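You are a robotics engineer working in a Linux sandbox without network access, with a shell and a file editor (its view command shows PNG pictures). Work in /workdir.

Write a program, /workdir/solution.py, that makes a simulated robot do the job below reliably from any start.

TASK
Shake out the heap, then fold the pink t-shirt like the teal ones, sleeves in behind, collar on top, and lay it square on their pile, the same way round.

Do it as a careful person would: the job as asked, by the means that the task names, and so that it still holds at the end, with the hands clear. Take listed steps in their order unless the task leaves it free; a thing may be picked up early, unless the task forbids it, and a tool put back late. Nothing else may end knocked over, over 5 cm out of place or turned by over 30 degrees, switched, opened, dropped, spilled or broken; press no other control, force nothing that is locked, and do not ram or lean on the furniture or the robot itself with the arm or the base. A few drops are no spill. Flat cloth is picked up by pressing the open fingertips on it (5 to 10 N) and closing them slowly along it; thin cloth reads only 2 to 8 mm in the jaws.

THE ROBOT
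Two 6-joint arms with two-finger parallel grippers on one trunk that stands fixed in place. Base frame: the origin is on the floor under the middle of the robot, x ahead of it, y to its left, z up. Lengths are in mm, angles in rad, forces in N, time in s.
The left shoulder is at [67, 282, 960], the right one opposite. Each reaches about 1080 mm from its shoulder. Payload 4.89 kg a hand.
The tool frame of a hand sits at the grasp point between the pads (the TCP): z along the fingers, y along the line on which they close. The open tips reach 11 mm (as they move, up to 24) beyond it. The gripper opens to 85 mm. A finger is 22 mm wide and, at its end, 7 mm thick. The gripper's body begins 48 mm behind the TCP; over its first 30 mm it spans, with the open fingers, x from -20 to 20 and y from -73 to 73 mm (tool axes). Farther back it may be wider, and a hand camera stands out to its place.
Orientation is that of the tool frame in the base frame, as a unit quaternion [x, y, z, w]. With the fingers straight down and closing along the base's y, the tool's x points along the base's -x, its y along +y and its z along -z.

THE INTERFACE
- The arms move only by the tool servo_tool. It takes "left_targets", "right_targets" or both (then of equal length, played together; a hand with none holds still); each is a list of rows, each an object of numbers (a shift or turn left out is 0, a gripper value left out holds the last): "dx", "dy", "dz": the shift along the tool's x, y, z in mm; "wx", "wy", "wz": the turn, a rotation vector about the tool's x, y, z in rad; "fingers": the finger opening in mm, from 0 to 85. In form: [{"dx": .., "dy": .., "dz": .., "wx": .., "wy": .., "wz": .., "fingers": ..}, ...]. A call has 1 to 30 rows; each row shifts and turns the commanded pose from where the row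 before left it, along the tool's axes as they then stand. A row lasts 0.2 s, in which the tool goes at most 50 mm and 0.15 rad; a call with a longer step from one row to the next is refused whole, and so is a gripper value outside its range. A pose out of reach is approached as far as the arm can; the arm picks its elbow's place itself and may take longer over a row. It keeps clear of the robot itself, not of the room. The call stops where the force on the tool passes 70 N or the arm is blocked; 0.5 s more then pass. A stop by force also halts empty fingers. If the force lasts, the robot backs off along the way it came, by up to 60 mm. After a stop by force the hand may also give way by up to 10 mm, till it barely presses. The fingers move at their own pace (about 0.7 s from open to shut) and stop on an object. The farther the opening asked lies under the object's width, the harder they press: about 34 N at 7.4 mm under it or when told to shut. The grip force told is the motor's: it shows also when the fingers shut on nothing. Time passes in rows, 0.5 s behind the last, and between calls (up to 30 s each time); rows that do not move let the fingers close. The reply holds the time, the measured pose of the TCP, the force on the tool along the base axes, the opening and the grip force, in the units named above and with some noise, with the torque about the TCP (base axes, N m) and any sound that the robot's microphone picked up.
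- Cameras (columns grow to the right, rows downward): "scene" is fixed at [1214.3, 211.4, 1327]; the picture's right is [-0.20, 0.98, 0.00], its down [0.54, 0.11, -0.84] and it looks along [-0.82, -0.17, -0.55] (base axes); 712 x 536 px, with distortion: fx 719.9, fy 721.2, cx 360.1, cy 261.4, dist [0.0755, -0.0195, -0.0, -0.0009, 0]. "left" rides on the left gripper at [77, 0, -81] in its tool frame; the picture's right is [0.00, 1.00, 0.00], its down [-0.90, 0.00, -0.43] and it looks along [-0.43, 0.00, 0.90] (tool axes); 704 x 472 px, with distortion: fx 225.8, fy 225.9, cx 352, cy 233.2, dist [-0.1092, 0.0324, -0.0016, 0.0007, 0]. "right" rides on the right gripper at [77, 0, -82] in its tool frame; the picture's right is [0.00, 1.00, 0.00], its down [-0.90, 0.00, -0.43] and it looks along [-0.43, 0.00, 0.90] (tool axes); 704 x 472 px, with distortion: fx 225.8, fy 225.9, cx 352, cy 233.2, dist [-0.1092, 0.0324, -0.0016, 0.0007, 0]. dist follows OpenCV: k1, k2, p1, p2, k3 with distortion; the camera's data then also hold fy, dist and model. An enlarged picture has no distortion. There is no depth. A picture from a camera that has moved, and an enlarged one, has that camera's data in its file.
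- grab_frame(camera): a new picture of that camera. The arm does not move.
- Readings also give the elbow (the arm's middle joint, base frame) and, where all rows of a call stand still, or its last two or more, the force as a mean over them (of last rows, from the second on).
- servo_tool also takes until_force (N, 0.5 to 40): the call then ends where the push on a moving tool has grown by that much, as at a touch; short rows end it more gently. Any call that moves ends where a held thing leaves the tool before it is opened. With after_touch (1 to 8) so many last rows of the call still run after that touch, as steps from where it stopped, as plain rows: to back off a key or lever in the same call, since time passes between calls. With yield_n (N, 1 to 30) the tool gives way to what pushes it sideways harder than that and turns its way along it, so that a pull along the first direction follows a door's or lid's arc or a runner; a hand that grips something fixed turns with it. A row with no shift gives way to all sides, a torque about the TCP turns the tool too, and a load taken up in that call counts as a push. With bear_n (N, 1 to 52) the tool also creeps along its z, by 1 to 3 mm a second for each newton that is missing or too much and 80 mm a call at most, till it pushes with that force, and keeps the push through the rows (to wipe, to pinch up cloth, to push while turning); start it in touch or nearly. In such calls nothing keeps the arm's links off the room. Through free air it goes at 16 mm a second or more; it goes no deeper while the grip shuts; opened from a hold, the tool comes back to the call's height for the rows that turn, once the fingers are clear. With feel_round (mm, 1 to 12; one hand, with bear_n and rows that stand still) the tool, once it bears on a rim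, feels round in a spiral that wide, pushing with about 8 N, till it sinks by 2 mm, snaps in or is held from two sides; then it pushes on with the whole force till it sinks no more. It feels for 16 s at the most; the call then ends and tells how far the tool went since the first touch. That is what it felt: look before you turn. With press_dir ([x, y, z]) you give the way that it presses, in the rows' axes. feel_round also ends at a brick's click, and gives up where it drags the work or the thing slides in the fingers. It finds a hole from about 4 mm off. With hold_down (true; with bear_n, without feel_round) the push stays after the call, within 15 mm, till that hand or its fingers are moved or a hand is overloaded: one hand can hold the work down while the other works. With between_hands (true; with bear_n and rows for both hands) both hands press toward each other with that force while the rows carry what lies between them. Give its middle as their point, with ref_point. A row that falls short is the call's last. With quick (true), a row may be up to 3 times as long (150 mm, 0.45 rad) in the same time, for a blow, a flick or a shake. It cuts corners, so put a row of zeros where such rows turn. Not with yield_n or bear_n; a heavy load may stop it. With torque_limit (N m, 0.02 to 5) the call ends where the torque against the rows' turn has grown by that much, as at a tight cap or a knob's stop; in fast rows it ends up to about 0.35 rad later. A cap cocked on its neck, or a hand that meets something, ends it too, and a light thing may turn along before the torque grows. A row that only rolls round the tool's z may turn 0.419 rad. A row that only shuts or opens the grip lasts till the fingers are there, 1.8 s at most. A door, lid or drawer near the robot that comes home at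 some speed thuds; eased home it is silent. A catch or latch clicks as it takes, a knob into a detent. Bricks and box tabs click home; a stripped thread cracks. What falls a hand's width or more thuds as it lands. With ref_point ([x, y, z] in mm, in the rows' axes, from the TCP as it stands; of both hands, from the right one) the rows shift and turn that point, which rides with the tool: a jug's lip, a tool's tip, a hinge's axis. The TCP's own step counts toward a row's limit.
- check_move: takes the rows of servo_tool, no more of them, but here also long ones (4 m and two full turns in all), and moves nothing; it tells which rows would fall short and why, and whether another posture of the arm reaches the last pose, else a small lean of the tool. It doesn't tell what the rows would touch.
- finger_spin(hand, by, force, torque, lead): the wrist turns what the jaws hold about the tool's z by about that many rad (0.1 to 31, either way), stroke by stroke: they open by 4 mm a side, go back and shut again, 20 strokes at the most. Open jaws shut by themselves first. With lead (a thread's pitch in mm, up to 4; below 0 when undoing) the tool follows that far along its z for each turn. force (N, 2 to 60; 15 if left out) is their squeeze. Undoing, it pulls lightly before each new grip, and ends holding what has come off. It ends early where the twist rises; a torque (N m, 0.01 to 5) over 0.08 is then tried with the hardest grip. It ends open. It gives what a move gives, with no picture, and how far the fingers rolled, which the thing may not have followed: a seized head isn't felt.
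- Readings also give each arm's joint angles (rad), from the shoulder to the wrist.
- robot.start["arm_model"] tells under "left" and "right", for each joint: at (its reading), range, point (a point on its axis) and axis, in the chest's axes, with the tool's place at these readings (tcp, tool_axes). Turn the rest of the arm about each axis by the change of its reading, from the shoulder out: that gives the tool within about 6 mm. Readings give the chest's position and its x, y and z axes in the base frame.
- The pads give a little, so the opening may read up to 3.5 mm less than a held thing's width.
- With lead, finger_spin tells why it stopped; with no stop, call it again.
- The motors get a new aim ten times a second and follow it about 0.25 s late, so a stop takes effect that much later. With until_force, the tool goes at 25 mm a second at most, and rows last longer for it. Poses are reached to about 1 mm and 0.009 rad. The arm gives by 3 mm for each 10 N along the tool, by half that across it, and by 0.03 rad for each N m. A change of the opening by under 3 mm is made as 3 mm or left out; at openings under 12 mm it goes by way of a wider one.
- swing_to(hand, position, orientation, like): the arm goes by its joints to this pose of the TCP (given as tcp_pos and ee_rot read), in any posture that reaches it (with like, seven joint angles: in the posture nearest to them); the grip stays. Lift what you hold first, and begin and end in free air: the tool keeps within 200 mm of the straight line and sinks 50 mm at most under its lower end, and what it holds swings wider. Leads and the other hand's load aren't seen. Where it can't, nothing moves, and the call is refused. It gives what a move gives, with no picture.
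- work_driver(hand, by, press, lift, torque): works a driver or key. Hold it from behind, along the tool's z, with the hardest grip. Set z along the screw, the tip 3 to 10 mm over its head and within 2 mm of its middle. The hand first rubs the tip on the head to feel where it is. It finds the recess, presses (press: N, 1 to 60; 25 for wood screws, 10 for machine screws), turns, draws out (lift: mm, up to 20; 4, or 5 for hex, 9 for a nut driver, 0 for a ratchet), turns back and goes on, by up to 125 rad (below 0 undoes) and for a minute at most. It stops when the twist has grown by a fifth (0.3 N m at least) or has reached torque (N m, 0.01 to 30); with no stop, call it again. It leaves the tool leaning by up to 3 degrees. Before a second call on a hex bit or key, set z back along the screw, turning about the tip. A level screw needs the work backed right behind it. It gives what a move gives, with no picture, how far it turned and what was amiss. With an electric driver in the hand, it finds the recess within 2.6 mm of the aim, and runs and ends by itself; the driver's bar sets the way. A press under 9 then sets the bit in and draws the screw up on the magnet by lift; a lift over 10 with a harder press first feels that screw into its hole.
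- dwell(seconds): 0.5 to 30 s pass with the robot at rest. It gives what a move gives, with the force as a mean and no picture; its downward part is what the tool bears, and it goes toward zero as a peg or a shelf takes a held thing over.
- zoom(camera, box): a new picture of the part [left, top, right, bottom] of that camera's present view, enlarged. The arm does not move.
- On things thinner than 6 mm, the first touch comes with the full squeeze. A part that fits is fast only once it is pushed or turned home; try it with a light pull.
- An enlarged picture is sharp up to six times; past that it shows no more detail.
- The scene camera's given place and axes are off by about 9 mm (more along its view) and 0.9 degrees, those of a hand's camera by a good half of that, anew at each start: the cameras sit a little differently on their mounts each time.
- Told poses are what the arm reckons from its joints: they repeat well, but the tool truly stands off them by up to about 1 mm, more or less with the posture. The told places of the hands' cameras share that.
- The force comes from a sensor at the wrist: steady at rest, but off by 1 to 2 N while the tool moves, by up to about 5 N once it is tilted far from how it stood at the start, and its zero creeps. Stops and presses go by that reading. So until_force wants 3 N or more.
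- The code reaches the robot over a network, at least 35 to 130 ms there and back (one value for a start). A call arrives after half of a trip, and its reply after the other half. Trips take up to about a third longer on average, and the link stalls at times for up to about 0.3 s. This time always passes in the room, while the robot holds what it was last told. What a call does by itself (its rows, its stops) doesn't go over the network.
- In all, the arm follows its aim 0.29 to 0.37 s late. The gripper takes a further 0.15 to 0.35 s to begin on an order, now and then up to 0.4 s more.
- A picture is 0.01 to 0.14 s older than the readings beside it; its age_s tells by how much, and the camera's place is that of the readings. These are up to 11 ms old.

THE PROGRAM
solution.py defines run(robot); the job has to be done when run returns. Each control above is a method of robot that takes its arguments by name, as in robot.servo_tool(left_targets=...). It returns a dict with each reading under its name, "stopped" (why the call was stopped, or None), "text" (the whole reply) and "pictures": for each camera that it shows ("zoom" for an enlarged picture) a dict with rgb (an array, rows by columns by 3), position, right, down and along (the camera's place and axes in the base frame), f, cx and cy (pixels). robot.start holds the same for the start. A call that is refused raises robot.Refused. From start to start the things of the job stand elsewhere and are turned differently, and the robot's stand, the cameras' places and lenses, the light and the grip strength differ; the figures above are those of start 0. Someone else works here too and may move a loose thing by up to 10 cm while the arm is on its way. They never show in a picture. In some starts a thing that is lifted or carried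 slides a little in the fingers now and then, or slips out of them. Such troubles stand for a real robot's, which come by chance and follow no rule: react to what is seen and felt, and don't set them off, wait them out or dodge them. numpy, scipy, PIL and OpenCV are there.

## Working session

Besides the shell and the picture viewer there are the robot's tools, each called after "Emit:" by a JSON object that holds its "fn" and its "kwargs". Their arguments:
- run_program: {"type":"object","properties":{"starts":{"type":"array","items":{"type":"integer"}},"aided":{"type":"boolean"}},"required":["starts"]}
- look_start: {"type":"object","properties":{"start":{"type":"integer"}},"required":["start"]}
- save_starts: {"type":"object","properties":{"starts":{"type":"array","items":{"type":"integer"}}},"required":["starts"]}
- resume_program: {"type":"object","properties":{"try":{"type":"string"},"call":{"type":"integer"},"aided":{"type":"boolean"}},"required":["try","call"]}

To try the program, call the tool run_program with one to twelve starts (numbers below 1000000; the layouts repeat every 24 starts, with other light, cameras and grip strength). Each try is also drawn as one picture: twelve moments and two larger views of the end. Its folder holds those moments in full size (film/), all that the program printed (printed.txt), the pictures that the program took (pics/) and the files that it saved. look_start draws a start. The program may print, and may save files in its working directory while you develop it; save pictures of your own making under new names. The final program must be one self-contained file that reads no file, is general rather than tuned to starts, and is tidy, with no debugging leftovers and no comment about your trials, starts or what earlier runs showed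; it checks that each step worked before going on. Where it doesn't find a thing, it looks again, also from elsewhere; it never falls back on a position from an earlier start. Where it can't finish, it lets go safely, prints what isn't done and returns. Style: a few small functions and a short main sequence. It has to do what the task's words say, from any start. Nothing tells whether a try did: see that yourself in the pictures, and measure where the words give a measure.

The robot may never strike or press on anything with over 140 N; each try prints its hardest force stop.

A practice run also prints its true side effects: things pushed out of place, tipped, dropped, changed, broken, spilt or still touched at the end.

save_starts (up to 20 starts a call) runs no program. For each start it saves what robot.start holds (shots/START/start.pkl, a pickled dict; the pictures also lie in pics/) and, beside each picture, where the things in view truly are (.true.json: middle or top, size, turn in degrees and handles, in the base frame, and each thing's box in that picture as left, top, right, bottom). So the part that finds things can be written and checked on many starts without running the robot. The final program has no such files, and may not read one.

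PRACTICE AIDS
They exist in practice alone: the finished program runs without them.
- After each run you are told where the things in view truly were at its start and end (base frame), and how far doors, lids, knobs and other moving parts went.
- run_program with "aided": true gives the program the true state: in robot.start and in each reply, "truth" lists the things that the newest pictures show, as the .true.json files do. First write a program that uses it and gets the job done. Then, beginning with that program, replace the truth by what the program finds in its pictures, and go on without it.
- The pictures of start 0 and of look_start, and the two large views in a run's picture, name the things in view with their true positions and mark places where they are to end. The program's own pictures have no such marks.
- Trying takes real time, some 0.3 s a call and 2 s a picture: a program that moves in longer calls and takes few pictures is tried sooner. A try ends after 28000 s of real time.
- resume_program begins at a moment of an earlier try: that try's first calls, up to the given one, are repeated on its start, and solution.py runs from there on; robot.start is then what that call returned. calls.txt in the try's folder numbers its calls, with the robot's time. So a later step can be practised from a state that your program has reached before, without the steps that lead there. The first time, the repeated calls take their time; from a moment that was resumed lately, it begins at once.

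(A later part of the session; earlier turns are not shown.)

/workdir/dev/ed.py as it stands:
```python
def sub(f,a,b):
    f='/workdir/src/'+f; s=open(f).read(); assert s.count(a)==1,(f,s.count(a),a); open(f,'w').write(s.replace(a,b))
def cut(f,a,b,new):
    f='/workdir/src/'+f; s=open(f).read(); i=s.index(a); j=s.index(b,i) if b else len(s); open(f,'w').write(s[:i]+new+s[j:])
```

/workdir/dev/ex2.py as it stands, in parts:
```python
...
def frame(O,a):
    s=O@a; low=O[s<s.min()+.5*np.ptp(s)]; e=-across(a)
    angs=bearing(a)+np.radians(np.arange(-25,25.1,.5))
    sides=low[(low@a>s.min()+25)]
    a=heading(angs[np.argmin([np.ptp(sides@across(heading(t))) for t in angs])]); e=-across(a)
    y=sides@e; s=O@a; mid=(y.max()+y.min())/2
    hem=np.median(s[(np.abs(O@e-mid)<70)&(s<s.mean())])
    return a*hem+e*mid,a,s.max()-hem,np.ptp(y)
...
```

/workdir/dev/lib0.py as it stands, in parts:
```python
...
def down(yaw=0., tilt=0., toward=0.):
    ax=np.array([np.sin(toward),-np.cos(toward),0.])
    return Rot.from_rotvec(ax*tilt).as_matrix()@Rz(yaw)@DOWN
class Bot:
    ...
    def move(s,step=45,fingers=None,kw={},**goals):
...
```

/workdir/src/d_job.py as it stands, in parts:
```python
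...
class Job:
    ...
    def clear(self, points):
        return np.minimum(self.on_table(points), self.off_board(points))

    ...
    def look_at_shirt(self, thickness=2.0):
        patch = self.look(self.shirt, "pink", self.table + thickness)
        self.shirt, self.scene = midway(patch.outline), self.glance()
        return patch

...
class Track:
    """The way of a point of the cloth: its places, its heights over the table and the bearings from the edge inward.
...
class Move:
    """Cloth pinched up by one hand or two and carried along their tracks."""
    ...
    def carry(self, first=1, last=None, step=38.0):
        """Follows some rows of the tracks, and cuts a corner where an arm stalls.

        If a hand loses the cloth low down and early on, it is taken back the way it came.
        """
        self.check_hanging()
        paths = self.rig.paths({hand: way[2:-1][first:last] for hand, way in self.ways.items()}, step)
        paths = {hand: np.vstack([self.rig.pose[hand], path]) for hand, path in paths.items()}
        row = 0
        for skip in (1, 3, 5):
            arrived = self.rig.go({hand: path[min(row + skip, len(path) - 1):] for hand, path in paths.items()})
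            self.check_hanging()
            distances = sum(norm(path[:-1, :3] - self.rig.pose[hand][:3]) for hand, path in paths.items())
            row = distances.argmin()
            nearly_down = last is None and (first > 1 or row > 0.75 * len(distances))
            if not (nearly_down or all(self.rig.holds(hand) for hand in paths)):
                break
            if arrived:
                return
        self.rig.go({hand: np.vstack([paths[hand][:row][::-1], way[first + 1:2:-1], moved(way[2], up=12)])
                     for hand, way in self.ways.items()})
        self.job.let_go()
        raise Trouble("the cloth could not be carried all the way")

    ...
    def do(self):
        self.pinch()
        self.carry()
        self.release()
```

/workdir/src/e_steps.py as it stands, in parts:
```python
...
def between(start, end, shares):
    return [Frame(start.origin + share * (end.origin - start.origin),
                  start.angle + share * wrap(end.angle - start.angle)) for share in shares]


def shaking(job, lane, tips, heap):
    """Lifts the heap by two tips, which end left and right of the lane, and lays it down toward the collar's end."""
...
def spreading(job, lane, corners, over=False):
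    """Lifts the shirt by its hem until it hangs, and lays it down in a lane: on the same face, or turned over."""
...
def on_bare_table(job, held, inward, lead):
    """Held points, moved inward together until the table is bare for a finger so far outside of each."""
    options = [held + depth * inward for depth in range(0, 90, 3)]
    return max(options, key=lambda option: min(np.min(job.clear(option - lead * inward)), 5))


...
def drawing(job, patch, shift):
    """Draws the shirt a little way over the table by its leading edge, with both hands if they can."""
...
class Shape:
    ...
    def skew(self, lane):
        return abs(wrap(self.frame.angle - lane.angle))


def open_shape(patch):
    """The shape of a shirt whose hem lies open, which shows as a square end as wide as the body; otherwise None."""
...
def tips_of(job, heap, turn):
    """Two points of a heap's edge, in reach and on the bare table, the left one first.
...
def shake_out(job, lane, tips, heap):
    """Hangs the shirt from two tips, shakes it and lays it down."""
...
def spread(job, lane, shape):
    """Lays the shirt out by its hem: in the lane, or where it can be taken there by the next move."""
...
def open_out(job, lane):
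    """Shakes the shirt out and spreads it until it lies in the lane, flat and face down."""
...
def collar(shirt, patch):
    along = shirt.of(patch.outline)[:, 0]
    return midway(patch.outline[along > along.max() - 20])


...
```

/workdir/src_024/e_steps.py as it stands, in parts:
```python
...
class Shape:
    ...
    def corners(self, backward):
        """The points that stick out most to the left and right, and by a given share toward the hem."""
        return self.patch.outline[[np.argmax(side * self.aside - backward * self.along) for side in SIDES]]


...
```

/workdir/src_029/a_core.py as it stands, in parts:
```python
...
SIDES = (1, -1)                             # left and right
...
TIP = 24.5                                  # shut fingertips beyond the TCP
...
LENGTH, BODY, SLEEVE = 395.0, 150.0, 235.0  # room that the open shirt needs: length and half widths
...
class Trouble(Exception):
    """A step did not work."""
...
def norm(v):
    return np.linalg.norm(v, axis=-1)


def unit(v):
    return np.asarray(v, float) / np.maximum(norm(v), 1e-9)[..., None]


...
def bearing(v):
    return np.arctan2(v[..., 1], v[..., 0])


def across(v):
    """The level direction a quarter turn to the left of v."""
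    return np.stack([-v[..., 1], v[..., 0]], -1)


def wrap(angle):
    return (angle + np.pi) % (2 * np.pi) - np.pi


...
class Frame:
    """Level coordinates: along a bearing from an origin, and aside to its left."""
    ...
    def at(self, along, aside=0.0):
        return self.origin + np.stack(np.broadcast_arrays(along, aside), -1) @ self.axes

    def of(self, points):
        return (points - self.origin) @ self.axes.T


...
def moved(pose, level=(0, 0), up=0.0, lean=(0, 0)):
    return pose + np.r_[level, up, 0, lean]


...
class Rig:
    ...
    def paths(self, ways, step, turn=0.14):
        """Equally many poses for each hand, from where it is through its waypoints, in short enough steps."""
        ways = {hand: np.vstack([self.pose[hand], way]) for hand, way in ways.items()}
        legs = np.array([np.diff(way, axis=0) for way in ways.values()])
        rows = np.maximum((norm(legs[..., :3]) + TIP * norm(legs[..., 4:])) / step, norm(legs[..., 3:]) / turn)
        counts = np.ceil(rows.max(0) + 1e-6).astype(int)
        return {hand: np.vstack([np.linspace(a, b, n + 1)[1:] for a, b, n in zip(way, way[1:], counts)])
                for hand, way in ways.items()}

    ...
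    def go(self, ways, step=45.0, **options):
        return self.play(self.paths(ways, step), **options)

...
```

```bash
cd /workdir; cat src/e_steps.py
```

```text
# ---------------------------------------------------------------- the moves of each step
# A shirt's frame has its origin in the middle of the hem and heads for the collar.

HEM = np.array([140, -140])                 # its corners, to the left and right
TWISTS = (0, 0.3, -0.3, 0.55, -0.55)        # turns of the jaws that let two hands work close together


def between(start, end, shares):
    return [Frame(start.origin + share * (end.origin - start.origin),
                  start.angle + share * wrap(end.angle - start.angle)) for share in shares]


def shaking(job, lane, tips, heap):
    """Lifts the heap by two tips, which end left and right of the lane, and lays it down toward the collar's end."""
    inward = unit(heap.middle - tips)
    held = tips + 31 * inward
    start = Frame(held.mean(0), bearing(across(held[1] - held[0])))
    frames = between(start, Frame(lane.at(-55), lane.angle), (0.25, 0.5, 0.75, 1))
    halves = np.linspace(norm(held[0] - held[1]) / 2 + 15, 145, 5)[1:]
    along, aside = np.array([(-55, 222), (-10, 206), (-100, 206), (40, 206), (195, 195)]).T
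    heights = np.array([0, 120, 190, 250, 300, 320, 320, 320, 310, 160, 25])
    tracks = []
    for side, point, way_in in zip(SIDES, held, inward):
        lifted = [frame.at(0, side * half) for frame, half in zip(frames, halves)]
        places = np.vstack([point, point - 15 * way_in, *lifted, lane.at(along, side * aside)])
        bearings = np.array([frame.angle for frame in frames] + [lane.angle] * 5) - side * np.pi / 2
        tracks.append(Track(places, heights, np.r_[[bearing(way_in)] * 2, bearings], crosswise=True))
    return Move(job, tracks, 45, twists=(0, 0.5, -0.5))


def spreading(job, lane, corners, over=False):
    """Lifts the shirt by its hem until it hangs, and lays it down in a lane: on the same face, or turned over."""
    hem, last = Frame(corners.mean(0), bearing(across(corners[1] - corners[0]))), lane.angle + np.pi * over
    frames = between(hem, Frame(lane.at(400), last), (0.3, 0.65))
    tracks = []
    for side, corner in zip(SIDES, corners):
        held = on_bare_table(job, corner + np.array([19, -13 * side]) @ hem.axes, hem.axes[0], 34)
        along, aside, heights = np.array([(400, 125, 440), (400, 155, 440), (465, 140, 415), (450, 140, 365),
                                          (236, 140, 188), (hem.of(held)[0] - 3, 128, 12)]).T
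        places = np.vstack([held, *(frame.at(0, 125 * side) for frame in frames),
                            lane.at(along, aside * (-side if over else side))])
        tracks.append(Track(places, np.r_[0, 170, 330, heights], [f.angle for f in (hem, *frames)] + [last] * 6))
    return Move(job, tracks, 34)


def on_bare_table(job, held, inward, lead):
    """Held points, moved inward together until the table is bare for a finger so far outside of each."""
    options = [held + depth * inward for depth in range(0, 90, 3)]
    return max(options, key=lambda option: min(np.min(job.clear(option - lead * inward)), 5))


def turning_in(job, shirt, points, utmost=BODY + 25):
    """Folds points of the shirt's edge, given as along and aside, over the line of the pile's width.

    A fold made by one hand alone runs slantwise: it comes out wider, and the hem's corner swings back.
    """
    tracks, alone = [], len(points) == 1
    for along, aside in points:
        side, along = np.sign(aside), min(along, 0.7 * LENGTH) if alone else along
        if along < 60:
            along = max(along + np.arange(0, 50, 15), key=lambda at: min(job.clear(shirt.at(at, aside + 22 * side)), 5))
        half = job.pile_half[1] - np.interp(along, [50, 130, 250], [17, 22, 16] if alone else [11, 10, 8])
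        held = on_bare_table(job, shirt.at(along, side * min(abs(aside) - 22, utmost)), -side * shirt.axes[1], 44)
        end = min(2 * half - abs(shirt.of(held)[1]), half - 25)
        tracks.append(arch(held, shirt.at(along + 12 * (alone and along < 60), side * end), 12))
    return Move(job, tracks)


def drawing(job, patch, shift):
    """Draws the shirt a little way over the table by its leading edge, with both hands if they can."""
    frame = Frame(patch.middle, bearing(shift))
    along, aside = frame.of(patch.outline).T
    for shares in ([0.2, 0.8], [0.5]):
        places = aside.min() + np.array(shares) * np.ptp(aside)
        edge = frame.at([along[np.abs(aside - place) < 6].max() - 22 for place in places], places)
        move = Move(job, [Track(held + np.outer([0, 0.3, 1], shift), np.array([0, 14, 12]), frame.angle + np.pi)
                          for held in on_bare_table(job, edge, -frame.axes[0], 44)])
        if move.possible():
            break
    return move


def halving(job, shirt, shoulders, length):
    """Folds the collar's end over onto the hem by two points of the shoulders' edge."""
    along, aside = np.transpose(shoulders)
    held = np.array([on_bare_table(job, point, -shirt.axes[0], 40) for point in shirt.at(along - 29, aside)])
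    ends = shirt.at(length - shirt.of(held)[:, 0] - 8, aside - aside.mean() + 4 * np.array(SIDES))
    return Move(job, [arch(start, end, 24) for start, end in zip(held, ends)], 35, thickness=3.0, twists=TWISTS)


def tucking(job, patch, angle):
    """Pushes back a cuff that peeps out at a side of the folded shirt, if there is one."""
    packet, half = patch.box(angle)
    along, aside = packet.of(patch.outline).T
    places = np.arange(22 - half[0], half[0] - 15, 3)
    for side in SIDES:
        edge = np.array([(side * aside)[np.abs(along - place) < 2].max() for place in places])
        bumps = ndimage.white_tophat(edge, 27, mode="nearest")
        if bumps.max() > 7.5:
            tip = bumps.argmax()
            way = packet.at(places[tip], side * (edge[tip] - bumps[tip] + np.array([bumps[tip] + 22, -11, 12])))
            return Move(job, [Track(way, np.array([0, 0, 3]), packet.angle - side * np.pi / 2)], 0, twists=(0,))


def towing(job, packet, half_length, asides=(0,)):
    """Draws the folded shirt onto the pile by its fold, so that its tail trails in straight."""
    pile, trail, rise = job.pile, 70, job.pile_top - job.table
    start, end = packet.at(half_length - 24 - trail), pile.at(half_length - 225 - trail)
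    lead = norm(end - start) / 3
    knots = np.array([start, start + lead * packet.axes[0], end - lead * pile.axes[0], end])
    t = np.linspace(0, 1, 6)[:, None]
    middles = np.hstack([(1 - t) ** 3, 3 * t * (1 - t) ** 2, 3 * t * t * (1 - t), t ** 3]) @ knots
    headings = unit(np.hstack([(1 - t) ** 2, 2 * t * (1 - t), t * t]) @ np.diff(knots, axis=0))
    short, over, twists = (10, [14, 26, 42, 70, 70], (0,)) if len(asides) == 1 else (14, [14, 62, 100, 95, 70], TWISTS)
    ahead = np.array([short, short + 29, 85, 150, 225, 310])
    places = np.vstack([middles + trail * headings, pile.at(half_length - ahead[3::-1])])
    headings = np.vstack([headings, [pile.axes[0]] * 4])
    heights = np.r_[0, np.interp(norm(places[1:] - pile.at(half_length)), ahead, [*(rise + np.array(over)), 35])]
    tracks = [Track(places + aside * across(headings), heights, bearing(-headings)) for aside in asides]
    return Move(job, tracks, 54, thickness=4.0, twists=twists)


# ---------------------------------------------------------------- where to work

def lack(margin, scale):
    return np.square(np.minimum(margin, 0) / scale)


def strain(job, lanes, along, aside):
    """Rough cost of having the two hands on either side of lanes."""
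    radii = np.array([[job.rig.arm[hand].distance(lanes.at(along, side * aside)) for hand, side in zip(HANDS, sides)]
                      for sides in (SIDES, SIDES[::-1])])
    return (lack(850 - radii, 100) + lack(990 - radii, 15) + lack(radii - 400, 70)).sum(1).min(0)


def best_lane(job, angles, rough, exact):
    """The best lane: for each bearing the best place by a rough cost, and among these by the cost of the moves."""
    steps = np.arange(-800, 801, 10)
    origins = job.pile.at(*np.meshgrid(steps, steps))
    origins = origins[job.clear(origins) > -60]
    options = []
    for angle in angles:
        costs = rough(Frame(origins, angle))
        options.append((costs.min(), Frame(origins[costs.argmin()], angle)))
    best = np.inf, None
    for cost, lane in sorted(options, key=lambda option: option[0]):
        if cost + 1 < best[0]:
            best = min(best, (cost + 0.4 * exact(lane), lane), key=lambda option: option[0])
    return best[1]


def folding_lane(job):
    """Where to fold the shirt: on the bare table, in reach of both hands, and heading for the pile."""
    def rough(lanes):
        cost = 2 * strain(job, lanes, LENGTH - 20, 68) + strain(job, lanes, 22, 140)
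        for side in SIDES:
            sleeve = lanes.at(0.75 * LENGTH, side * SLEEVE)
            cost += lack(940 - job.reach(lanes.at(0.6 * LENGTH, side * BODY)), 15)
            cost += lack(job.clear(lanes.at(0, side * BODY)) + 5, 10)
            cost += lack(job.clear(lanes.at(45, side * BODY)) - 30, 15)
            cost += lack(job.clear(lanes.at(LENGTH - 50, side * BODY)) - 20, 15)
            cost += lack(job.clear(lanes.at(LENGTH, side * 75)) - 25, 12)
            cost += lack(job.on_table(sleeve) + 15, 12) + lack(job.off_board(sleeve) - 10, 15)
        tow = job.pile.at(-195) - lanes.at(100)
        bends = np.square(wrap(bearing(tow) - lanes.angle)) + np.square(wrap(bearing(tow) - job.pile.angle))
        return cost + 6 * bends + lack(norm(tow) - 150, 50) + norm(tow) / 1000

    def exact(lane):
        cost = spreading(job, lane, lane.at(75, HEM)).cost
        cost += 2 * halving(job, lane, [(LENGTH - 18, 66 * side) for side in SIDES], LENGTH).cost
        for side in SIDES:
            cost += min(turning_in(job, lane, [(35, side * BODY), (0.75 * LENGTH, side * (SLEEVE - 20))]).cost, 8)
        return cost + towing(job, Frame(lane.at(LENGTH / 4), lane.angle), LENGTH / 4).cost

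    return best_lane(job, job.pile.angle + np.radians(np.arange(-70, 71, 10)), rough, exact)


def lane_on_the_way(job, lane, move_to, length, over=False):
    """Where a move is to lay the shirt down at some length, so that it can be taken on by its hem to the lane."""
    def rough(lanes):
        cost = strain(job, lanes, -75, 215) + strain(job, lanes, length - 30, 215) + strain(job, lanes, 0, 140)
        for side in SIDES:
            sleeve = lanes.at(length - 20, side * SLEEVE)
            cost += lack(job.clear(lanes.at(-45, side * 140)) - 20, 12)
            cost += lack(job.clear(lanes.at(length, side * BODY)), 15)
            cost += lack(job.on_table(sleeve) + 20, 40) + lack(job.off_board(sleeve) - 10, 15)
        return cost + wrap(lanes.angle - lane.angle) ** 2 + norm(lanes.at(-75) - lane.origin) / 500

    def exact(first):
        return move_to(first).cost + spreading(job, lane, first.at(0, HEM), over).cost

    return best_lane(job, lane.angle + np.radians(np.arange(-90, 91, 15)), rough, exact)


# ---------------------------------------------------------------- the steps

def alignment(values):
    """How closely values cluster."""
    return np.exp(-np.square((values[:, None] - values) / 6)).sum()


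class Shape:
    """The measures of a shirt that lies lengthwise at about a given bearing."""

    def __init__(self, patch, angle):
        frames = [Frame((0, 0), angle + turn) for turn in np.radians(np.arange(-30, 30.1, 0.5))]
        frame = max(frames, key=lambda frame: alignment(frame.of(patch.outline[::3])[:, 1]))
        along, aside = frame.of(patch.outline).T
        flanks = np.percentile(aside[np.abs(along - along.min() - 85) < 60], [25, 75])
        hem = np.median(along[(np.abs(aside - flanks.mean()) < 70) & (along < midway(along))])
        self.patch, self.frame = patch, Frame(frame.at(hem, flanks.mean()), frame.angle)
        self.along, self.aside = self.frame.of(patch.outline).T
        self.length, self.width = self.along.max(), np.ptp(flanks)
        self.flat = min(self.length / LENGTH, self.width / (2 * BODY), patch.area / (self.length * self.width)) > 0.9
        self.corners = patch.outline[[np.argmax(side * self.aside - 1.5 * self.along) for side in SIDES]]

    def skew(self, lane):
        return abs(wrap(self.frame.angle - lane.angle))


def open_shape(patch):
    """The shape of a shirt whose hem lies open, which shows as a square end as wide as the body; otherwise None."""
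    points, depth, half = patch.points[::7], 140, BODY - 4

    def squareness(angle):
        along, aside = Frame((0, 0), angle).of(points).T
        end = aside[along < np.percentile(along, 0.7) + depth]
        shared = np.sum(np.abs(end - np.median(end)) < half)
        return shared / (len(end) - shared + 2 * half * depth * len(points) / patch.area)

    angle = max(np.radians(np.arange(0, 360, 5)), key=squareness)
    if squareness(angle) > (0.88 if patch.area > 1.7 * BODY * LENGTH else 0.94):
        return Shape(patch, angle)


def attempts(count, step, *arguments):
    """Runs a step, and again if it meets with trouble."""
    for _ in range(count - 1):
        with contextlib.suppress(Trouble):
            return step(*arguments)
    return step(*arguments)


def cuffs_of(heap):
    """Where the cuffs would be on the flat shirt whose outline follows the heap's best."""
    side = np.array([(0, BODY), (235, BODY), (225, SLEEVE - 35), (300, SLEEVE), (365, BODY), (LENGTH, 50)]) - [0, 4]
    outline, steps = np.float32(np.vstack([side, side[::-1] * [1, -1]])), np.arange(-600, 600, 5.0)
    depth = np.array([[cv2.pointPolygonTest(outline, (along, aside), True) for aside in steps] for along in steps])
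    match = np.exp(-np.abs(depth) / 18) + np.minimum(depth, 0) / 80
    middles = np.mgrid[80:320:10, -120:121:10].reshape(2, -1).T

    def options():
        for angle in np.radians(np.arange(0, 360, 5)):
            frame = Frame(heap.middle, angle)
            along, aside = np.searchsorted(steps[:-1], frame.of(heap.outline[::10]) + middles[:, None]).T
            scores = match[along, aside].mean(0)
            yield scores.max(), Frame(frame.at(*-middles[scores.argmax()]), angle)
    return max(options(), key=lambda option: option[0])[1].at(290, (SLEEVE + 40) * np.array(SIDES))


def tips_of(job, heap, turn):
    """Two points of a heap's edge, in reach and on the bare table, the left one first.

    They are the cuffs where enough lies open to tell these; otherwise, and now and then for a change, two far points.
    """
    margins = np.minimum(job.clear(heap.outline), 960 - job.reach(heap.outline))
    edge = heap.outline[margins >= min(0, np.median(margins))]
    if heap.area > 0.9 * BODY * LENGTH and turn % 4 < 3:
        tips = edge[norm(edge[:, None] - cuffs_of(heap)).argmin(0)]
    else:
        distances = norm(edge[:, None] - edge)
        tips = edge[list(np.unravel_index(distances.argmax(), distances.shape))]
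    return tips[np.argsort(-job.pile.of(tips)[:, 1])]


def shake_out(job, lane, tips, heap):
    """Hangs the shirt from two tips, shakes it and lays it down."""
    first = lane_on_the_way(job, lane, lambda first: shaking(job, first, tips, heap), 225)
    move = shaking(job, first, tips, heap)
    move.pinch()
    move.carry(1, 6, step=45)
    move.stretch(6, 8)
    move.shake(7)
    move.carry(9, step=45)
    move.release()
    job.shirt = first.at(95)


def spread(job, lane, shape):
    """Lays the shirt out by its hem: in the lane, or where it can be taken there by the next move."""
    over = shape.patch.shows_print if shape.flat else shape.skew(lane) > 2
    move = spreading(job, lane, shape.corners, over)
    if not move.possible():
        lane = lane_on_the_way(job, lane, lambda first: spreading(job, first, shape.corners), 350, over)
        move = spreading(job, lane, shape.corners)
    move.pinch()
    move.carry(1, 4, step=45)
    move.stretch(4, 4)
    move.carry(5, step=40)
    move.release()
    job.shirt = lane.at(LENGTH / 2)


def open_out(job, lane):
    """Shakes the shirt out and spreads it until it lies in the lane, flat and face down."""
    spreads = 0
    for turn in range(10):
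        patch = job.look_at_shirt()
        shape, away = open_shape(patch), patch.middle - lane.at(LENGTH / 2)
        leeway = max(turn / 4, 1)
        astray = norm(away) > 40 * leeway
        with contextlib.suppress(Trouble):
            try:
                if not shape or spreads > 1 and not shape.flat:
                    shake_out(job, lane, tips_of(job, patch, turn), patch)
                    spreads = 0
                elif astray and job.clear(shape.frame.origin) < 0:
                    drawing(job, patch, -1.3 * away).do()
                elif astray or shape.skew(lane) > 0.25 * leeway or patch.shows_print or not shape.flat:
                    spread(job, lane, shape)
                    spreads += 1
                else:
                    return shape
            except OutOfReach:
                drawing(job, patch, -80 * unit(away + 60 * unit(patch.middle))).do()
    raise Trouble("the shirt is not shaken out flat")


def collar(shirt, patch):
    along = shirt.of(patch.outline)[:, 0]
    return midway(patch.outline[along > along.max() - 20])


def sticking_out(job, shirt, patch, side):
    """The hem's corner and the cuff on one side, as far as they are not folded in."""
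    along, out = (shirt.of(patch.outline) * [1, side]).T
    parts = [(along > low) & (along < high) & (out > job.pile_half[1] + 25) for low, high in ((25, 50), (200, np.inf))]
    return [(midway(along[part & (out > out[part].max() - 12)]), side * out[part].max())
            for part in parts if part.any()]


def bulge(shirt, patch):
    """The point of a strip that lies farthest from its middle line."""
    along, aside = shirt.of(patch.outline).T
    widest = aside[np.abs(aside).argmax()]
    return max(np.median(along[np.abs(aside - widest) < 4]), 30), widest


def side_fold(job, shirt, patch, points):
    """The next move for the points of one side: all at once, or the first alone, or else the shirt drawn nearer."""
    for chosen, utmost in itertools.product((points, points[:1]), (BODY + 25, BODY, BODY - 15)):
        move = turning_in(job, shirt, chosen, utmost)
        if move.possible():
            return move
    return drawing(job, patch, -60 * np.sign(points[0][1]) * shirt.axes[1])


def fold_sides(job, shape):
    """Turns both sides in, sleeves and all, until the shirt is a strip as wide as the pile."""
    shirt = shape.frame
    sides = sorted(SIDES, key=lambda side: sum(arm.distance(shirt.at(LENGTH / 2, side * BODY))
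                                               for arm in job.rig.arm.values()))
    for _ in range(9):
        before = shape.patch
        first, second = (sticking_out(job, shirt, before, side) for side in sides)
        with contextlib.suppress(Trouble):
            side_fold(job, shirt, before, first or second or [bulge(shirt, before)]).do()
        shape = Shape(job.look_at_shirt(4.0), shirt.angle)
        shift = collar(shirt, shape.patch) - collar(shirt, before)
        if norm(shift) > 35:
            shirt = Frame(shirt.origin + shift, shirt.angle)
        if np.ptp(shape.aside) < 2 * job.pile_half[1] + 20:
            return shape
    if np.ptp(shape.aside) > 2 * job.pile_half[1] + 35:
        raise Trouble("the sleeves are not folded in")
    return shape


def fold_in_half(job, strip):
    """Folds the collar over onto the hem. Returns the folded shirt."""
    for _ in range(3):
        chest = strip.aside[(strip.along > strip.length - 90) & (strip.along < strip.length - 45)]
        places = midway(chest) + np.array(SIDES) * (np.ptp(chest) / 2 - 22)
        shoulders = [(strip.along[np.abs(strip.aside - place) < 6].max(), place) for place in places]
        with contextlib.suppress(Trouble):
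            halving(job, strip.frame, shoulders, strip.length).do()
            job.shirt = strip.frame.at(strip.length / 4)
        patch = job.look_at_shirt(8.0)
        if np.abs(patch.box(strip.frame.angle)[1] - job.pile_half).max() < 40:
            return patch
        strip = Shape(patch, strip.frame.angle)
        if strip.length < 0.85 * LENGTH:
            break
    raise Trouble("the shirt is not folded to the pile's size")


def tuck_in(job, patch, angle):
    for _ in range(3):
        move = tucking(job, patch, angle)
        if not (move and move.possible()):
            return
        with contextlib.suppress(Trouble):
            move.slide()
        patch = job.look_at_shirt(8.0)


def fold(job, lane):
    strip = fold_sides(job, open_out(job, lane))
    tuck_in(job, fold_in_half(job, strip), lane.angle)


def lay_on_pile(job, lane):
    """Returns by how many hands the shirt was held."""
    job.look_at_pile(job.pile.origin)
    packet, half = job.look_at_shirt(8.0).box(lane.angle)
    move = towing(job, packet, half[0], (58, -58))
    if move.cost > 20:
        move = towing(job, packet, half[0])
    move.do()
    job.shirt = job.pile.origin
    return len(move.ways)


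def smooth(job):
    """Spreads two fingers on the shirt to draw out the crease that a single hand leaves down its middle."""
    rig, hand = job.rig, min(HANDS, key=lambda hand: job.rig.arm[hand].distance(job.pile.origin))
    for along in (30, -20):
        above = rig.arm[hand].upright(job.pile.at(along), job.table + HOVER)
        above[3] += wrap(2 * (job.pile.angle - above[3])) / 2
        job.send(hand, above, job.shirt, fingers=30)
        rig.go({hand: [moved(above, up=job.pile_top - 8 - above[2])]}, step=10, until_force=4)
        rig.go({hand: [moved(rig.pose[hand], up=-2.5)]})
        rig.go({hand: [rig.pose[hand]]}, fingers=75)
        rig.go({hand: [above]})


def check_pile(job):
    shirt = job.look(job.pile.origin, "pink", job.pile_top + 10)
    local = job.pile.of(shirt.outline)
    if not shirt.shows_print or np.abs(np.abs([local.min(0), local.max(0)]) - job.pile_half).max() > 25:
        raise Trouble("the shirt does not lie square on the pile")


def run(robot):
    job = Job(robot)
    try:
        job.explore()
        lane = folding_lane(job)
        attempts(2, fold, job, lane)
        if attempts(3, lay_on_pile, job, lane) == 1:
            smooth(job)
        check_pile(job)
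    except (Trouble, robot.Refused) as trouble:
        job.let_go()
        print("Not done:", trouble)
```

```bash
cd /workdir; cat src/c_see.py src/z_dbg.py; cat dev/build.sh dev/steps.sh; cat /tmp/t11.py; diff -r src_029 src | head -150
```

```text
# ---------------------------------------------------------------- seeing

def project(picture, points):
    """Pixel columns and rows of points in the base frame; -1 for those far out of view."""
    offset = np.asarray(points, np.float32) - np.float32(picture["position"])
    depth = np.maximum(offset @ np.float32(picture["along"]), 1e-3)
    x, y = (np.clip(offset @ np.float32(picture[axis]) / depth, -3, 3) for axis in ("right", "down"))
    k1, k2, p1, p2, k3 = (float(k) for k in picture.get("dist", np.zeros(5)))
    r2 = x * x + y * y
    gain = 1 + r2 * (k1 + r2 * (k2 + r2 * k3))
    column = picture["cx"] + picture["f"] * (x * gain + 2 * p1 * x * y + p2 * (r2 + 2 * x * x))
    row = picture["cy"] + picture.get("fy", picture["f"]) * (y * gain + 2 * p2 * x * y + p1 * (r2 + 2 * y * y))
    return np.where(r2 < 6, column, -1).astype(np.float32), np.where(r2 < 6, row, -1).astype(np.float32)


class TopView:
    """A picture redrawn as seen from straight above on a level plane, with masks of its colours."""

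    def __init__(self, picture, middle, height, half=360.0, cell=1.5):
        self.origin, self.cell = np.asarray(middle, float) - half, cell
        steps = np.arange(0, 2 * half, cell)
        self.places = np.stack(np.meshgrid(steps, steps), -1) + self.origin
        points = np.concatenate([self.places, np.full(self.places.shape[:2] + (1,), height)], -1)
        rgb = cv2.remap(np.ascontiguousarray(picture["rgb"]), *project(picture, points), cv2.INTER_LINEAR)
        self.seen = rgb.any(-1)
        smooth = cv2.GaussianBlur(rgb, (0, 0), 0.8).astype(np.float32)
        self.hsv = cv2.cvtColor(smooth, cv2.COLOR_RGB2HSV)
        woody = self.coloured(10, 50, 0.15, 70)
        if woody.mean() > 0.005:            # the table top tells the light's colour and strength
            smooth *= np.float32([180, 142, 114]) / np.median(smooth[woody], axis=0)
            self.hsv = cv2.cvtColor(smooth, cv2.COLOR_RGB2HSV)
        self.masks = {"wood": self.coloured(10, 50, 0.18, 80), "teal": self.coloured(165, 212, 0.3, 50),
                      "pink": self.coloured(290, 340, 0.3, 25) | self.coloured(290, 346, 0.3, 165)}

    def coloured(self, low, high, least_saturation, least_value):
        hue, saturation, value = cv2.split(self.hsv)
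        return (hue > low) & (hue < high) & (saturation > least_saturation) & (value > least_value)

    def confine(self, inside):
        """Given how far each cell lies inside the table's rim: any pink counts there, beyond it only a bright one."""
        self.masks["pink"] = ((inside > 15) & self.coloured(290, 355, 0.3, 25)
                              | (inside > -70) & self.coloured(290, 343, 0.3, 150))

    def disc(self, radius):
        return cv2.getStructuringElement(cv2.MORPH_ELLIPSE, (2 * int(radius / self.cell) + 1,) * 2)

    def shrunk(self, mask, by):
        return cv2.erode(mask.astype(np.uint8), self.disc(by), borderValue=0) > 0

    def blob(self, mask, grain=4.0):
        """The largest patch of a mask, without specks and holes."""
        labels, count = ndimage.label(cv2.morphologyEx(mask.astype(np.uint8), cv2.MORPH_OPEN, self.disc(grain)))
        if not count:
            return mask & False
        return ndimage.binary_fill_holes(labels == 1 + np.argmax(np.bincount(labels.ravel())[1:]))

    def outline(self, mask):
        contours = cv2.findContours(mask.astype(np.uint8), cv2.RETR_EXTERNAL, cv2.CHAIN_APPROX_NONE)[0]
        return max(contours, key=len)[:, 0] * self.cell + self.origin


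class Patch:
    """The largest thing of one colour in a view."""

    def __init__(self, view, colour, where=True):
        mask = view.blob(view.masks[colour] & where)
        self.points, self.area = view.places[mask], mask.sum() * view.cell ** 2
        if self.area < 5000:
            raise Trouble(f"nothing {colour} is in view")
        self.middle, self.outline = self.points.mean(0), view.outline(mask)
        self.whole = not (mask & ~view.shrunk(view.seen, 5)).any()
        self.print = view.places[view.shrunk(mask, 8) & view.shrunk(~view.masks[colour], 2)]
        self.shows_print = len(self.print) * view.cell ** 2 > 200

    def extent(self, angle):
        """The frame in the middle of the rectangle round it at a given bearing, and its half sides."""
        frame = Frame((0, 0), angle)
        local = frame.of(self.outline)
        return Frame(frame.at(*midway(local)), angle), np.ptp(local, axis=0) / 2

    def box(self, near):
        """The least rectangle round it at about a given bearing."""
        return min(map(self.extent, near + np.radians(np.arange(-45, 45, 0.5))), key=lambda box: box[1].prod())

    def folded_box(self):
        """The rectangle round a folded shirt, heading away from the collar.

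        The print runs across the chest, and the sloping shoulders leave the collar's end emptier than the fold's.
        """
        if not self.shows_print:
            raise Trouble("no print shows on the folded shirt")
        frame, half = self.extent(bearing(np.linalg.eigh(np.cov(self.print.T))[1][:, 0]))
        along = frame.of(self.points)[:, 0]
        turned = (along < 25 - half[0]).sum() > (along > half[0] - 25).sum()
        return Frame(frame.origin, frame.angle + np.pi * turned), half


def sighting(pictures):
    """The level at which the pictures agree best on the pink and the teal, and where these are at that level."""
    best = 0.6, None
    for level in range(550, 1000, 15):
        views = [TopView(picture, (750, 100), level, half=850, cell=9) for picture in pictures]
        seen, score, places = sum(view.seen * 1 for view in views), 0.0, []
        for colour in ("pink", "teal"):
            votes = sum(view.masks[colour] * 1 for view in views)
            mask = views[0].blob(votes >= 2, 18)
            if mask.sum() * views[0].cell ** 2 > 8000:
                places.append(np.average(views[0].places[mask], axis=0, weights=votes[mask]))
                near = norm(views[0].places - places[-1]) < 300
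                score += (votes * (votes - 1))[mask].sum() / (votes * (seen - 1))[near].sum()
        if len(places) == 2 and score > best[0]:
            best = score, (level, *places)
    return best[1]


# ======== debugging wrapper
import time as _t, os as _os, pickle as _pk, traceback as _tb
DEFAULT=dict(drop=None)
VARIANTS={k:dict(drop=(('left','right')[i%2],4)) for i,k in enumerate([1202,1203,1207,1208,1188,1189,1191,1193,1194,1196,1198,1205])}
_log=open('log.txt','w')
def LOG(*a): _log.write(' '.join(map(str,a))+'\n'); _log.flush()
class Spy:
    def __init__(s,robot): s._r=robot; s.start=robot.start; s.Refused=robot.Refused; s.n=0
    def __getattr__(s,name):
        def f(**kw):
            t=_t.time(); r=getattr(s._r,name)(**kw); s.n+=1
            if name=='servo_tool':
                hs=[h for h in('left','right') if h+'_targets' in kw]
                LOG(s.n,'t',r['clock'],'dt%.0f'%(_t.time()-t),'rows',len(kw[hs[0]+'_targets']),*[f"{h[0]}:{r[h+'_tcp_pos']} F{r[h+'_ft_force']} w{r[h+'_gripper_width']} g{r[h+'_finger_force']}" for h in hs],(r['stopped'] or '')[:150],*[l[:200] for l in r['text'].split('\n') if l.split(':')[0] not in r and 'joints allow' not in l and not l.startswith('stopped')])
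            else: LOG(s.n,name,kw)
            return r
        return f
def _wrap(owner,name,after=None,before=None):
    get,put=(owner.__getitem__,owner.__setitem__) if isinstance(owner,dict) else (lambda n:getattr(owner,n),lambda n,v:setattr(owner,n,v))
    old=get(name)
    def new(*a,**k):
        if before: before(*a,**k)
        try: r=old(*a,**k)
        except Trouble as e: LOG('TROUBLE in',name,':',e); raise
        if after: after(r,*a,**k)
        return r
    put(name,new)
_S={'tag':'start'}
def _pic(r,job,hand,wide=False):
    q=dict(r); q['rgb']=cv2.imencode('.png',r['rgb'])[1]; _pk.dump(q,open(f'p{job.robot.n:03d}_{"wide" if wide else "zoom"}.pkl','wb'))
def _looked(r,job,place,colour,height):
    LOG('LOOK',_S['tag'] if colour=='pink' else 'pile',job.robot.n,'at',*np.int32(midway(r.outline) if height<job.table+30 else job.pile.origin if job.pile else place),int(height)-2,'%.3f'%((_S['lane'].angle if 'lane' in _S and height<job.table+30 else job.pile.angle if job.pile else np.pi/2)-np.pi/2),'area',int(r.area),'print',len(r.print),job.eye)
_wrap(Job,'picture',_pic); _wrap(Job,'look',_looked)
_wrap(Job,'search',lambda r,*a:LOG('search',r))
_wrap(Job,'calibrate',lambda r,job,hand,*a:LOG('shift',hand,np.round(job.camera_shift[hand],1)))
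_wrap(Job,'feel',lambda r,*a,**k:LOG('felt %.1f'%r))
_wrap(Job,'look_at_pile',lambda r,job,p:LOG('PILE',np.round(job.pile.origin,1),'%.1f'%np.degrees(job.pile.angle),np.round(2*job.pile_half)))
_wrap(Job,'explore',lambda r,job:LOG('RIM',np.int32(job.rim).tolist()))
_wrap(Job,'travel'); _wrap(Job,'set_down',lambda r,job,h:LOG('SET DOWN',h,np.int32(job.shirt),'clear %.0f'%job.clear(job.shirt)))
_wrap(Move,'pinch'); _wrap(Move,'approach',before=lambda m:LOG('MOVE cost %.1f'%m.cost,[(h[0],np.int32(w[2,:2]).tolist(),np.int32(w[-2,:2]).tolist(),'lean%.1f'%norm(w[2,4:]),'twist%.2f'%(wrap(2*(w[2,3]-t.bearings[0]+(0 if t.crosswise else np.pi/2)))/2)) for (h,w),t in zip(m.ways.items(),m.tracks)]))
_wrap(Move,'carry'); _wrap(Move,'stretch',lambda r,m,*a:LOG('span %.0f'%norm(m.rig.pose['left'][:2]-m.rig.pose['right'][:2])))
_G=globals()
_wrap(_G,'route',lambda r,*a:len(r)>2 and LOG('route legs',len(r)-1))
_wrap(_G,'lane_on_the_way',lambda r,job,*a:(_S.update(first=Frame(r.at(-75),r.angle)),LOG('FIRST',np.int32(r.origin),'rel %.0f'%np.degrees(r.angle-job.pile.angle))))
_wrap(_G,'folding_lane',lambda r,job:(_S.update(lane=r),LOG('LANE',np.int32(r.origin),'%.0f'%np.degrees(r.angle),'rel %.0f'%np.degrees(r.angle-job.pile.angle))))
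_wrap(Shape,'__init__',lambda r,s,*a:LOG('measure',np.int32(s.frame.origin),'%.1f'%np.degrees(s.frame.angle),'L %.0f W %.0f all %.0f'%(s.length,s.width,np.ptp(s.aside)),'flat'*bool(s.flat)))
def _dist(r,job): LOG('DISTURBED' if r else 'undisturbed')
def _gl(r,job): _S.setdefault('gl',[]).append(r); g=_S['gl'][-2:]; ch=g[0].masks['wood']&r.masks['pink']|g[0].masks['pink']&r.masks['wood']; LOG('glance pink',int(r.masks['pink'].sum()*9),'changed',int(r.shrunk(ch&(job.on_table(r.places)>0)&(np.minimum(g[0].hsv[...,2],r.hsv[...,2])>120),6).sum()*9))
_wrap(Job,'glance',_gl); _wrap(Job,'disturbed',_dist)
for _n in('open_out','fold','check_pile'): _wrap(_G,_n)
for _n,_tag in dict(shake_out='laid',spread='flat',fold_sides='strip',fold_in_half='half',tuck_in='tuck').items():
    _wrap(_G,_n,before=lambda *a,_n=_n,_tag=_tag,**k:(LOG('STEP',_n),_S.update(tag=_tag)))
_wrap(_G,'lay_on_pile',lambda *a,**k:_S.update(tag='placed'),lambda *a,**k:(LOG('STEP lay_on_pile'),_S.update(tag='again')))
_wrap(_G,'smooth',before=lambda job:(job.look(job.pile.origin,'pink',job.pile_top+10),_S.update(tag='smooth')))
def _drop(m,row,slack):
    if V['drop'] and V['drop'][1]==row:
        h=V['drop'][0]; V['drop']=None; LOG('TEST OPENS',h); m.rig.go({h:[m.rig.pose[h]]*3},fingers=30); m.rig.go({h:[moved(m.rig.pose[h],up=40)]*3},fingers=30); m.rig.go({h:[m.rig.pose[h]]},fingers=0)
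_wrap(Move,'stretch',before=_drop)
def _cap(job,*a):
    if job.rig.reading.get('clock',0)>390 and _S['tag'] in('laid','flat'): raise job.robot.Refused('test cap')
_wrap(_G,'shake_out',before=_cap)
_run=run
V={}
def run(robot):
    k=int(_os.getcwd().split('start')[-1].split('_')[0]); V.update(VARIANTS.get(k,DEFAULT)); LOG('variant',*[f'{a}={b}' for a,b in V.items() if b!=DEFAULT[a]])
    try: _run(Spy(robot))
    except Exception: LOG(_tb.format_exc()); raise
    LOG('END')
cd /workdir/src; cat a_core.py b_plan.py c_see.py d_job.py e_steps.py > ../solution.py
[ "$1" = clean ] || cat z_dbg.py >> ../solution.py
for d in /workdir/runs/$1_start*; do echo "== ${d##*start} L$(( ${d##*start} % 24 ))"; grep -h "^STEP\|^TROUBLE in \(carry\|approach\|open\)\|^span\|^SET\|^TEST\|^measure\|^FIRST" $d/log.txt | cut -c1-70 | tr '\n' ';' | sed 's/TROUBLE in approach : the cloth cannot be taken where it lies/OOR/g; s/STEP //g; s/measure //g; s/TROUBLE in carry : //g; s/shake_out;FIRST[^;]*/SH/g'; echo; done
import glob,re,numpy as np,pickle
src=''.join(open(f'/workdir/src/{f}').read() for f in('a_core.py','b_plan.py','c_see.py','d_job.py','e_steps.py'))
exec(src)
num=lambda s:[float(x) for x in re.findall(r'-?\d+\.?\d*',s)]
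out={}
class R: start=pickle.load(open('/workdir/shots/0/start.pkl','rb'))
for f in glob.glob('/workdir/runs/02[56]_start*/log.txt'):
    k=int(f.split('start')[1].split('/')[0])%24
    t=open(f).read(); line=lambda k:[l[len(k):] for l in t.split('\n') if l.startswith(k)]
    job=Job(R); job.table=740; p=num(line('PILE')[0]); job.pile=Frame(p[:2],np.radians(p[2])); job.pile_half=np.array(p[3:5])/2; job.rim=np.array(eval(line('RIM')[0]),float)
    s=''; P=[]
    job.send=lambda h,p,*a,**k:P.append(p); job.rig.go=lambda w:P.append(list(w.values())[0][0]); job.let_go=lambda:0
    for h in HANDS:
        job.set_down(h); a=job.rig.arm[h]
        s+=f' | {h} {np.int32(job.shirt)} clear {job.clear(job.shirt):.0f} own {a.distance(job.shirt):.0f} other {job.rig.arm[OTHER[h]].distance(job.shirt):.0f} room {np.int32(a.links(np.array(P[-2:]))[0])}'
    out[k]=f'L{k}'+s
for k in sorted(out): print(out[k])
diff -r src_029/d_job.py src/d_job.py
191,199c191,197
<         """Lays cloth that hangs from one hand where the table is clearest."""
<         arm = self.rig.arm[hand]
<         ways = [[moved(arm.upright(arm.base[:2] + (radius + 250 * tilt) * out, self.table + height), lean=tilt * out)
<                  for radius, height in ((740, 380), (860, 60))]
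<                 for tilt in (0, 0.5) for out in heading(np.linspace(-1.2, 1.2, 49))]
<         high, low = max(ways, key=lambda way: min(self.clear(pose[:2]) for pose in way))
<         self.shirt = low[:2]
<         self.send(hand, high, self.shirt, fingers=0)
<         self.rig.go({hand: [low]})
---
>         """Lays cloth that hangs from one hand on the clear table, toward where both can reach it."""
>         arm, spots = self.rig.arm[hand], self.pile.at(*np.mgrid[-800:801:20, -800:801:20].reshape(2, -1))
>         own, other = arm.distance(spots), self.rig.arm[OTHER[hand]].distance(spots)
>         self.shirt = spots[np.min([self.clear(spots), own - 350, 1030 - own, 1200 - other], axis=0).argmax()]
>         pose = moved(arm.upright(self.shirt, self.table + 380), lean=(self.shirt - arm.base[:2]) / 1600)
>         self.send(hand, pose, self.shirt, fingers=0)
>         self.rig.go({hand: [moved(pose, up=-320)]})
diff -r src_029/e_steps.py src/e_steps.py
21,22c21
<     slack = np.interp(heap.area / (2 * BODY * LENGTH), [0.28, 0.45], [40, 0])     # a tight heap holds more of it
<     halves = np.linspace(norm(held[0] - held[1]) / 2 + 15, 145 + slack, 5)[1:]
---
>     halves = np.linspace(norm(held[0] - held[1]) / 2 + 15, 145, 5)[1:]
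65c64
<         half = job.pile_half[1] - np.interp(along, [50, 130, 250], [15, 19, 13] if alone else [10, 8, 6])
---
>         half = job.pile_half[1] - np.interp(along, [50, 130, 250], [17, 22, 16] if alone else [11, 10, 8])
246a246,262
> def cuffs_of(heap):
>     """Where the cuffs would be on the flat shirt whose outline follows the heap's best."""
>     side = np.array([(0, BODY), (235, BODY), (225, SLEEVE - 35), (300, SLEEVE), (365, BODY), (LENGTH, 50)]) - [0, 4]
>     outline, steps = np.float32(np.vstack([side, side[::-1] * [1, -1]])), np.arange(-600, 600, 5.0)
>     depth = np.array([[cv2.pointPolygonTest(outline, (along, aside), True) for aside in steps] for along in steps])
>     match = np.exp(-np.abs(depth) / 18) + np.minimum(depth, 0) / 80
>     middles = np.mgrid[80:320:10, -120:121:10].reshape(2, -1).T
> 
>     def options():
>         for angle in np.radians(np.arange(0, 360, 5)):
>             frame = Frame(heap.middle, angle)
>             along, aside = np.searchsorted(steps[:-1], frame.of(heap.outline[::10]) + middles[:, None]).T
>             scores = match[along, aside].mean(0)
>             yield scores.max(), Frame(frame.at(*-middles[scores.argmax()]), angle)
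>     return max(options(), key=lambda option: option[0])[1].at(290, (SLEEVE + 40) * np.array(SIDES))
> 
> 
248c264
<     """Two far points of a heap's edge, in reach and on the bare table, the left one first.
---
>     """Two points of a heap's edge, in reach and on the bare table, the left one first.
250c266
<     A heap that has been drawn out may hang by a diagonal, so its three tips take turns.
---
>     They are the cuffs where enough lies open to tell these; otherwise, and now and then for a change, two far points.
254,258c270,274
<     distances = norm(edge[:, None] - edge)
<     tips = edge[list(np.unravel_index(distances.argmax(), distances.shape))]
<     if distances.max() > 330:
<         third = edge[np.abs((edge - tips[0]) @ across(tips[1] - tips[0])).argmax()]
<         tips = np.delete([*tips, third], (turn + 1) % 3, axis=0)
---
>     if heap.area > 0.9 * BODY * LENGTH and turn % 4 < 3:
>         tips = edge[norm(edge[:, None] - cuffs_of(heap)).argmin(0)]
>     else:
>         distances = norm(edge[:, None] - edge)
>         tips = edge[list(np.unravel_index(distances.argmax(), distances.shape))]
291a308
>     spreads = 0
299c316
<                 if not shape:
---
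>                 if not shape or spreads > 1 and not shape.flat:
300a318
>                     spreads = 0
304a323
>                     spreads += 1
diff -r src_029/z_dbg.py src/z_dbg.py
6c6
< VARIANTS={k:dict(DEFAULT,**v) for k,v in {1179:dict(drop=('right',6)),1178:dict(drop=('left',6)),1183:dict(drop=('left',4)),1184:dict(drop=('right',4))}.items()}
---
> VARIANTS={k:dict(drop=(('left','right')[i%2],4)) for i,k in enumerate([1202,1203,1207,1208,1188,1189,1191,1193,1194,1196,1198,1205])}
60a61,63
> def _cap(job,*a):
>     if job.rig.reading.get('clock',0)>390 and _S['tag'] in('laid','flat'): raise job.robot.Refused('test cap')
> _wrap(_G,'shake_out',before=_cap)
```

```bash
cd /workdir; cp -r src src_030; cat > /tmp/e1.py <<'EOF'
exec(open('dev/ed.py').read())
sub('a_core.py','''        rows = np.maximum((norm(legs[..., :3]) + TIP * norm(legs[..., 4:])) / step, norm(legs[..., 3:]) / turn)
''','''        leans = np.array([np.maximum(norm(way[1:, 4:]), norm(way[:-1, 4:])) for way in ways.values()])
        shifts, turns = norm(legs[..., :3]) + TIP * norm(legs[..., 4:]), norm(legs[..., 3:]) * (1 + leans / 4)
        rows = np.maximum(shifts / step, turns / turn)
''')
cut('e_steps.py','def between(','def shaking(','''def between(start, place, turn, shares):
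    """Frames on the way from a given one to a place, turning by so much in all."""
    return [Frame(start.origin + share * (place - start.origin), start.angle + share * turn) for share in shares]


''')
sub('e_steps.py','between(start, Frame(lane.at(-55), lane.angle), (0.25, 0.5, 0.75, 1))','between(start, lane.at(-55), wrap(lane.angle - start.angle), (0.25, 0.5, 0.75, 1))')
cut('e_steps.py','def spreading(','def on_bare_table(','''def spreading(job, lane, corners, over=False):
    """Lifts the shirt by its hem until it hangs, and lays it down in a lane: on the same face, or turned over."""
    hem = Frame(corners.mean(0), bearing(across(corners[1] - corners[0])))

    def track(side, corner, turn):
        held = on_bare_table(job, corner + np.array([19, -13 * side]) @ hem.axes, hem.axes[0], 34)
        frames = between(hem, lane.at(400), turn, (0.3, 0.65))
        along, aside, heights = np.array([(400, 125, 440), (400, 155, 440), (465, 140, 415), (450, 140, 365),
                                          (236, 140, 188), (hem.of(held)[0] - 3, 128, 12)]).T
        places = np.vstack([held, *(frame.at(0, 125 * side) for frame in frames),
                            lane.at(along, aside * (-side if over else side))])
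        return Track(places, np.r_[0, 170, 330, heights], hem.angle + turn * np.r_[0, 0.3, 0.65, [1] * 6])

    turns = wrap(lane.angle + np.pi * over - hem.angle) + 2 * np.pi * np.arange(-1, 2)
    return min((Move(job, [track(side, corner, turn) for side, corner in zip(SIDES, corners)], 34)
                for turn in turns[np.abs(turns) < 1.5 * np.pi]), key=lambda move: move.cost)


''')
sub('e_steps.py','''    over = shape.patch.shows_print if shape.flat else shape.skew(lane) > 2
''','''    doubled = shape.length < 0.8 * LENGTH           # then the chest shows the face that lies down at the hem
    over = shape.patch.shows_print != doubled
''')
cut('e_steps.py','def open_out(','def collar(','''def open_out(job, lane):
    """Shakes the shirt out and spreads it until it lies in the lane, flat and face down."""
    spreads = 0
    for turn in range(10):
        patch = job.look_at_shirt()
        shape, away = open_shape(patch), patch.middle - lane.at(LENGTH / 2)
        if shape and shape.flat and not patch.shows_print and norm(away) < 40 and shape.skew(lane) < 0.25:
            return shape
        with contextlib.suppress(Trouble):
            try:
                if not shape or spreads > (3 if shape.flat else 1):
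                    shake_out(job, lane, tips_of(job, patch, turn), patch)
                    spreads = 0
                elif norm(away) > 40 and job.clear(shape.frame.origin) < 0:
                    drawing(job, patch, -1.3 * away).do()
                else:
                    spreads += 1
                    spread(job, lane, shape)
            except OutOfReach:
                drawing(job, patch, -80 * unit(away + 60 * unit(patch.middle))).do()
    raise Trouble("the shirt is not shaken out flat")


''')
sub('e_steps.py','''        self.flat = min(self.length / LENGTH, self.width / (2 * BODY), patch.area / (self.length * self.width)) > 0.9
''','''        fullness = min(self.width / (2 * BODY), patch.area / (self.length * self.width))
        self.flat = self.length > 0.925 * LENGTH and fullness > 0.9
''')
sub('d_job.py','''        self.rig.go({hand: np.vstack([paths[hand][:row][::-1], way[first + 1:2:-1], moved(way[2], up=12)])
                     for hand, way in self.ways.items()})
''','''        if first == 1:
            self.rig.go({hand: [*paths[hand][:row][::-1], moved(way[2], up=12)] for hand, way in self.ways.items()})
''')
EOF
python /tmp/e1.py; awk 'length>120' src/[a-e]_*.py; cat dev/ed.py; for d in runs/030_start*; do echo $d $(grep -h "^measure" $d/log.txt | head -1); done
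# distribution of first-shape length and print after the first shake
for d in runs/02[5-9]_start* runs/030_start*; do grep -A3 -m1 "^LOOK laid" $d/log.txt | grep -h "^LOOK laid\|^measure" | tr '\n' ' ' | awk '{print $(NF-4), $0}' | sed 's/LOOK.*area/area/' ; done | awk '{print $1,$3,$5}' | sort -n | awk '{printf "%s/%s/%s  ", $1,$2,$3}'
```

```text
def sub(f,a,b):
    f='/workdir/src/'+f; s=open(f).read(); assert s.count(a)==1,(f,s.count(a),a); open(f,'w').write(s.replace(a,b))
def cut(f,a,b,new):
    f='/workdir/src/'+f; s=open(f).read(); i=s.index(a); j=s.index(b,i) if b else len(s); open(f,'w').write(s[:i]+new+s[j:])
runs/030_start1188 measure [ 654 -262] 81.0 L 282 W 293 all 443
runs/030_start1189 measure [670 16] 70.5 L 272 W 296 all 464
runs/030_start1191 measure [ 614 -336] 55.5 L 270 W 293 all 453
runs/030_start1193 measure [ 457 -278] 42.5 L 286 W 297 all 467
runs/030_start1194 measure [940 122] 162.0 L 287 W 300 all 463
runs/030_start1196 measure [ 485 -114] 83.0 L 286 W 294 all 450
runs/030_start1198 measure [775 176] 159.0 L 283 W 294 all 457
runs/030_start1202 measure [ 695 -354] 75.5 L 284 W 293 all 464
runs/030_start1203 measure [672 369] 122.5 L 283 W 295 all 455
runs/030_start1205 measure [679 14] 73.0 L 283 W 298 all 467
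runs/030_start1207 measure [459 120] 87.0 L 286 W 298 all 465
runs/030_start1208 measure [785 480] 169.0 L 364 W 207 all 353
area/31536/326  area/31653/193  264/83211/565  266/80185/479  267/79544/528  267/81254/516  270/80383/514  270/81733/421  271/83043/527  271/83232/524  272/83592/539  273/82046/537  275/82062/528  275/88863/547  276/82057/519  276/82993/529  276/83513/519  277/82005/479  279/80885/515  279/84737/536  279/84964/525  279/85446/537  279/86112/535  280/80518/509  280/82993/534  281/83036/488  281/86694/541  282/82008/495  282/82676/504  282/82831/541  282/84426/506  283/82068/521  283/83594/508  283/84521/521  283/85900/502  284/83913/549  284/85079/542  285/83686/527  286/83036/527  286/87327/560  286/87772/534  286/87788/538  287/85434/486  287/87354/572  287/91064/549  289/84993/565  290/87561/534  364/68771/433  
```

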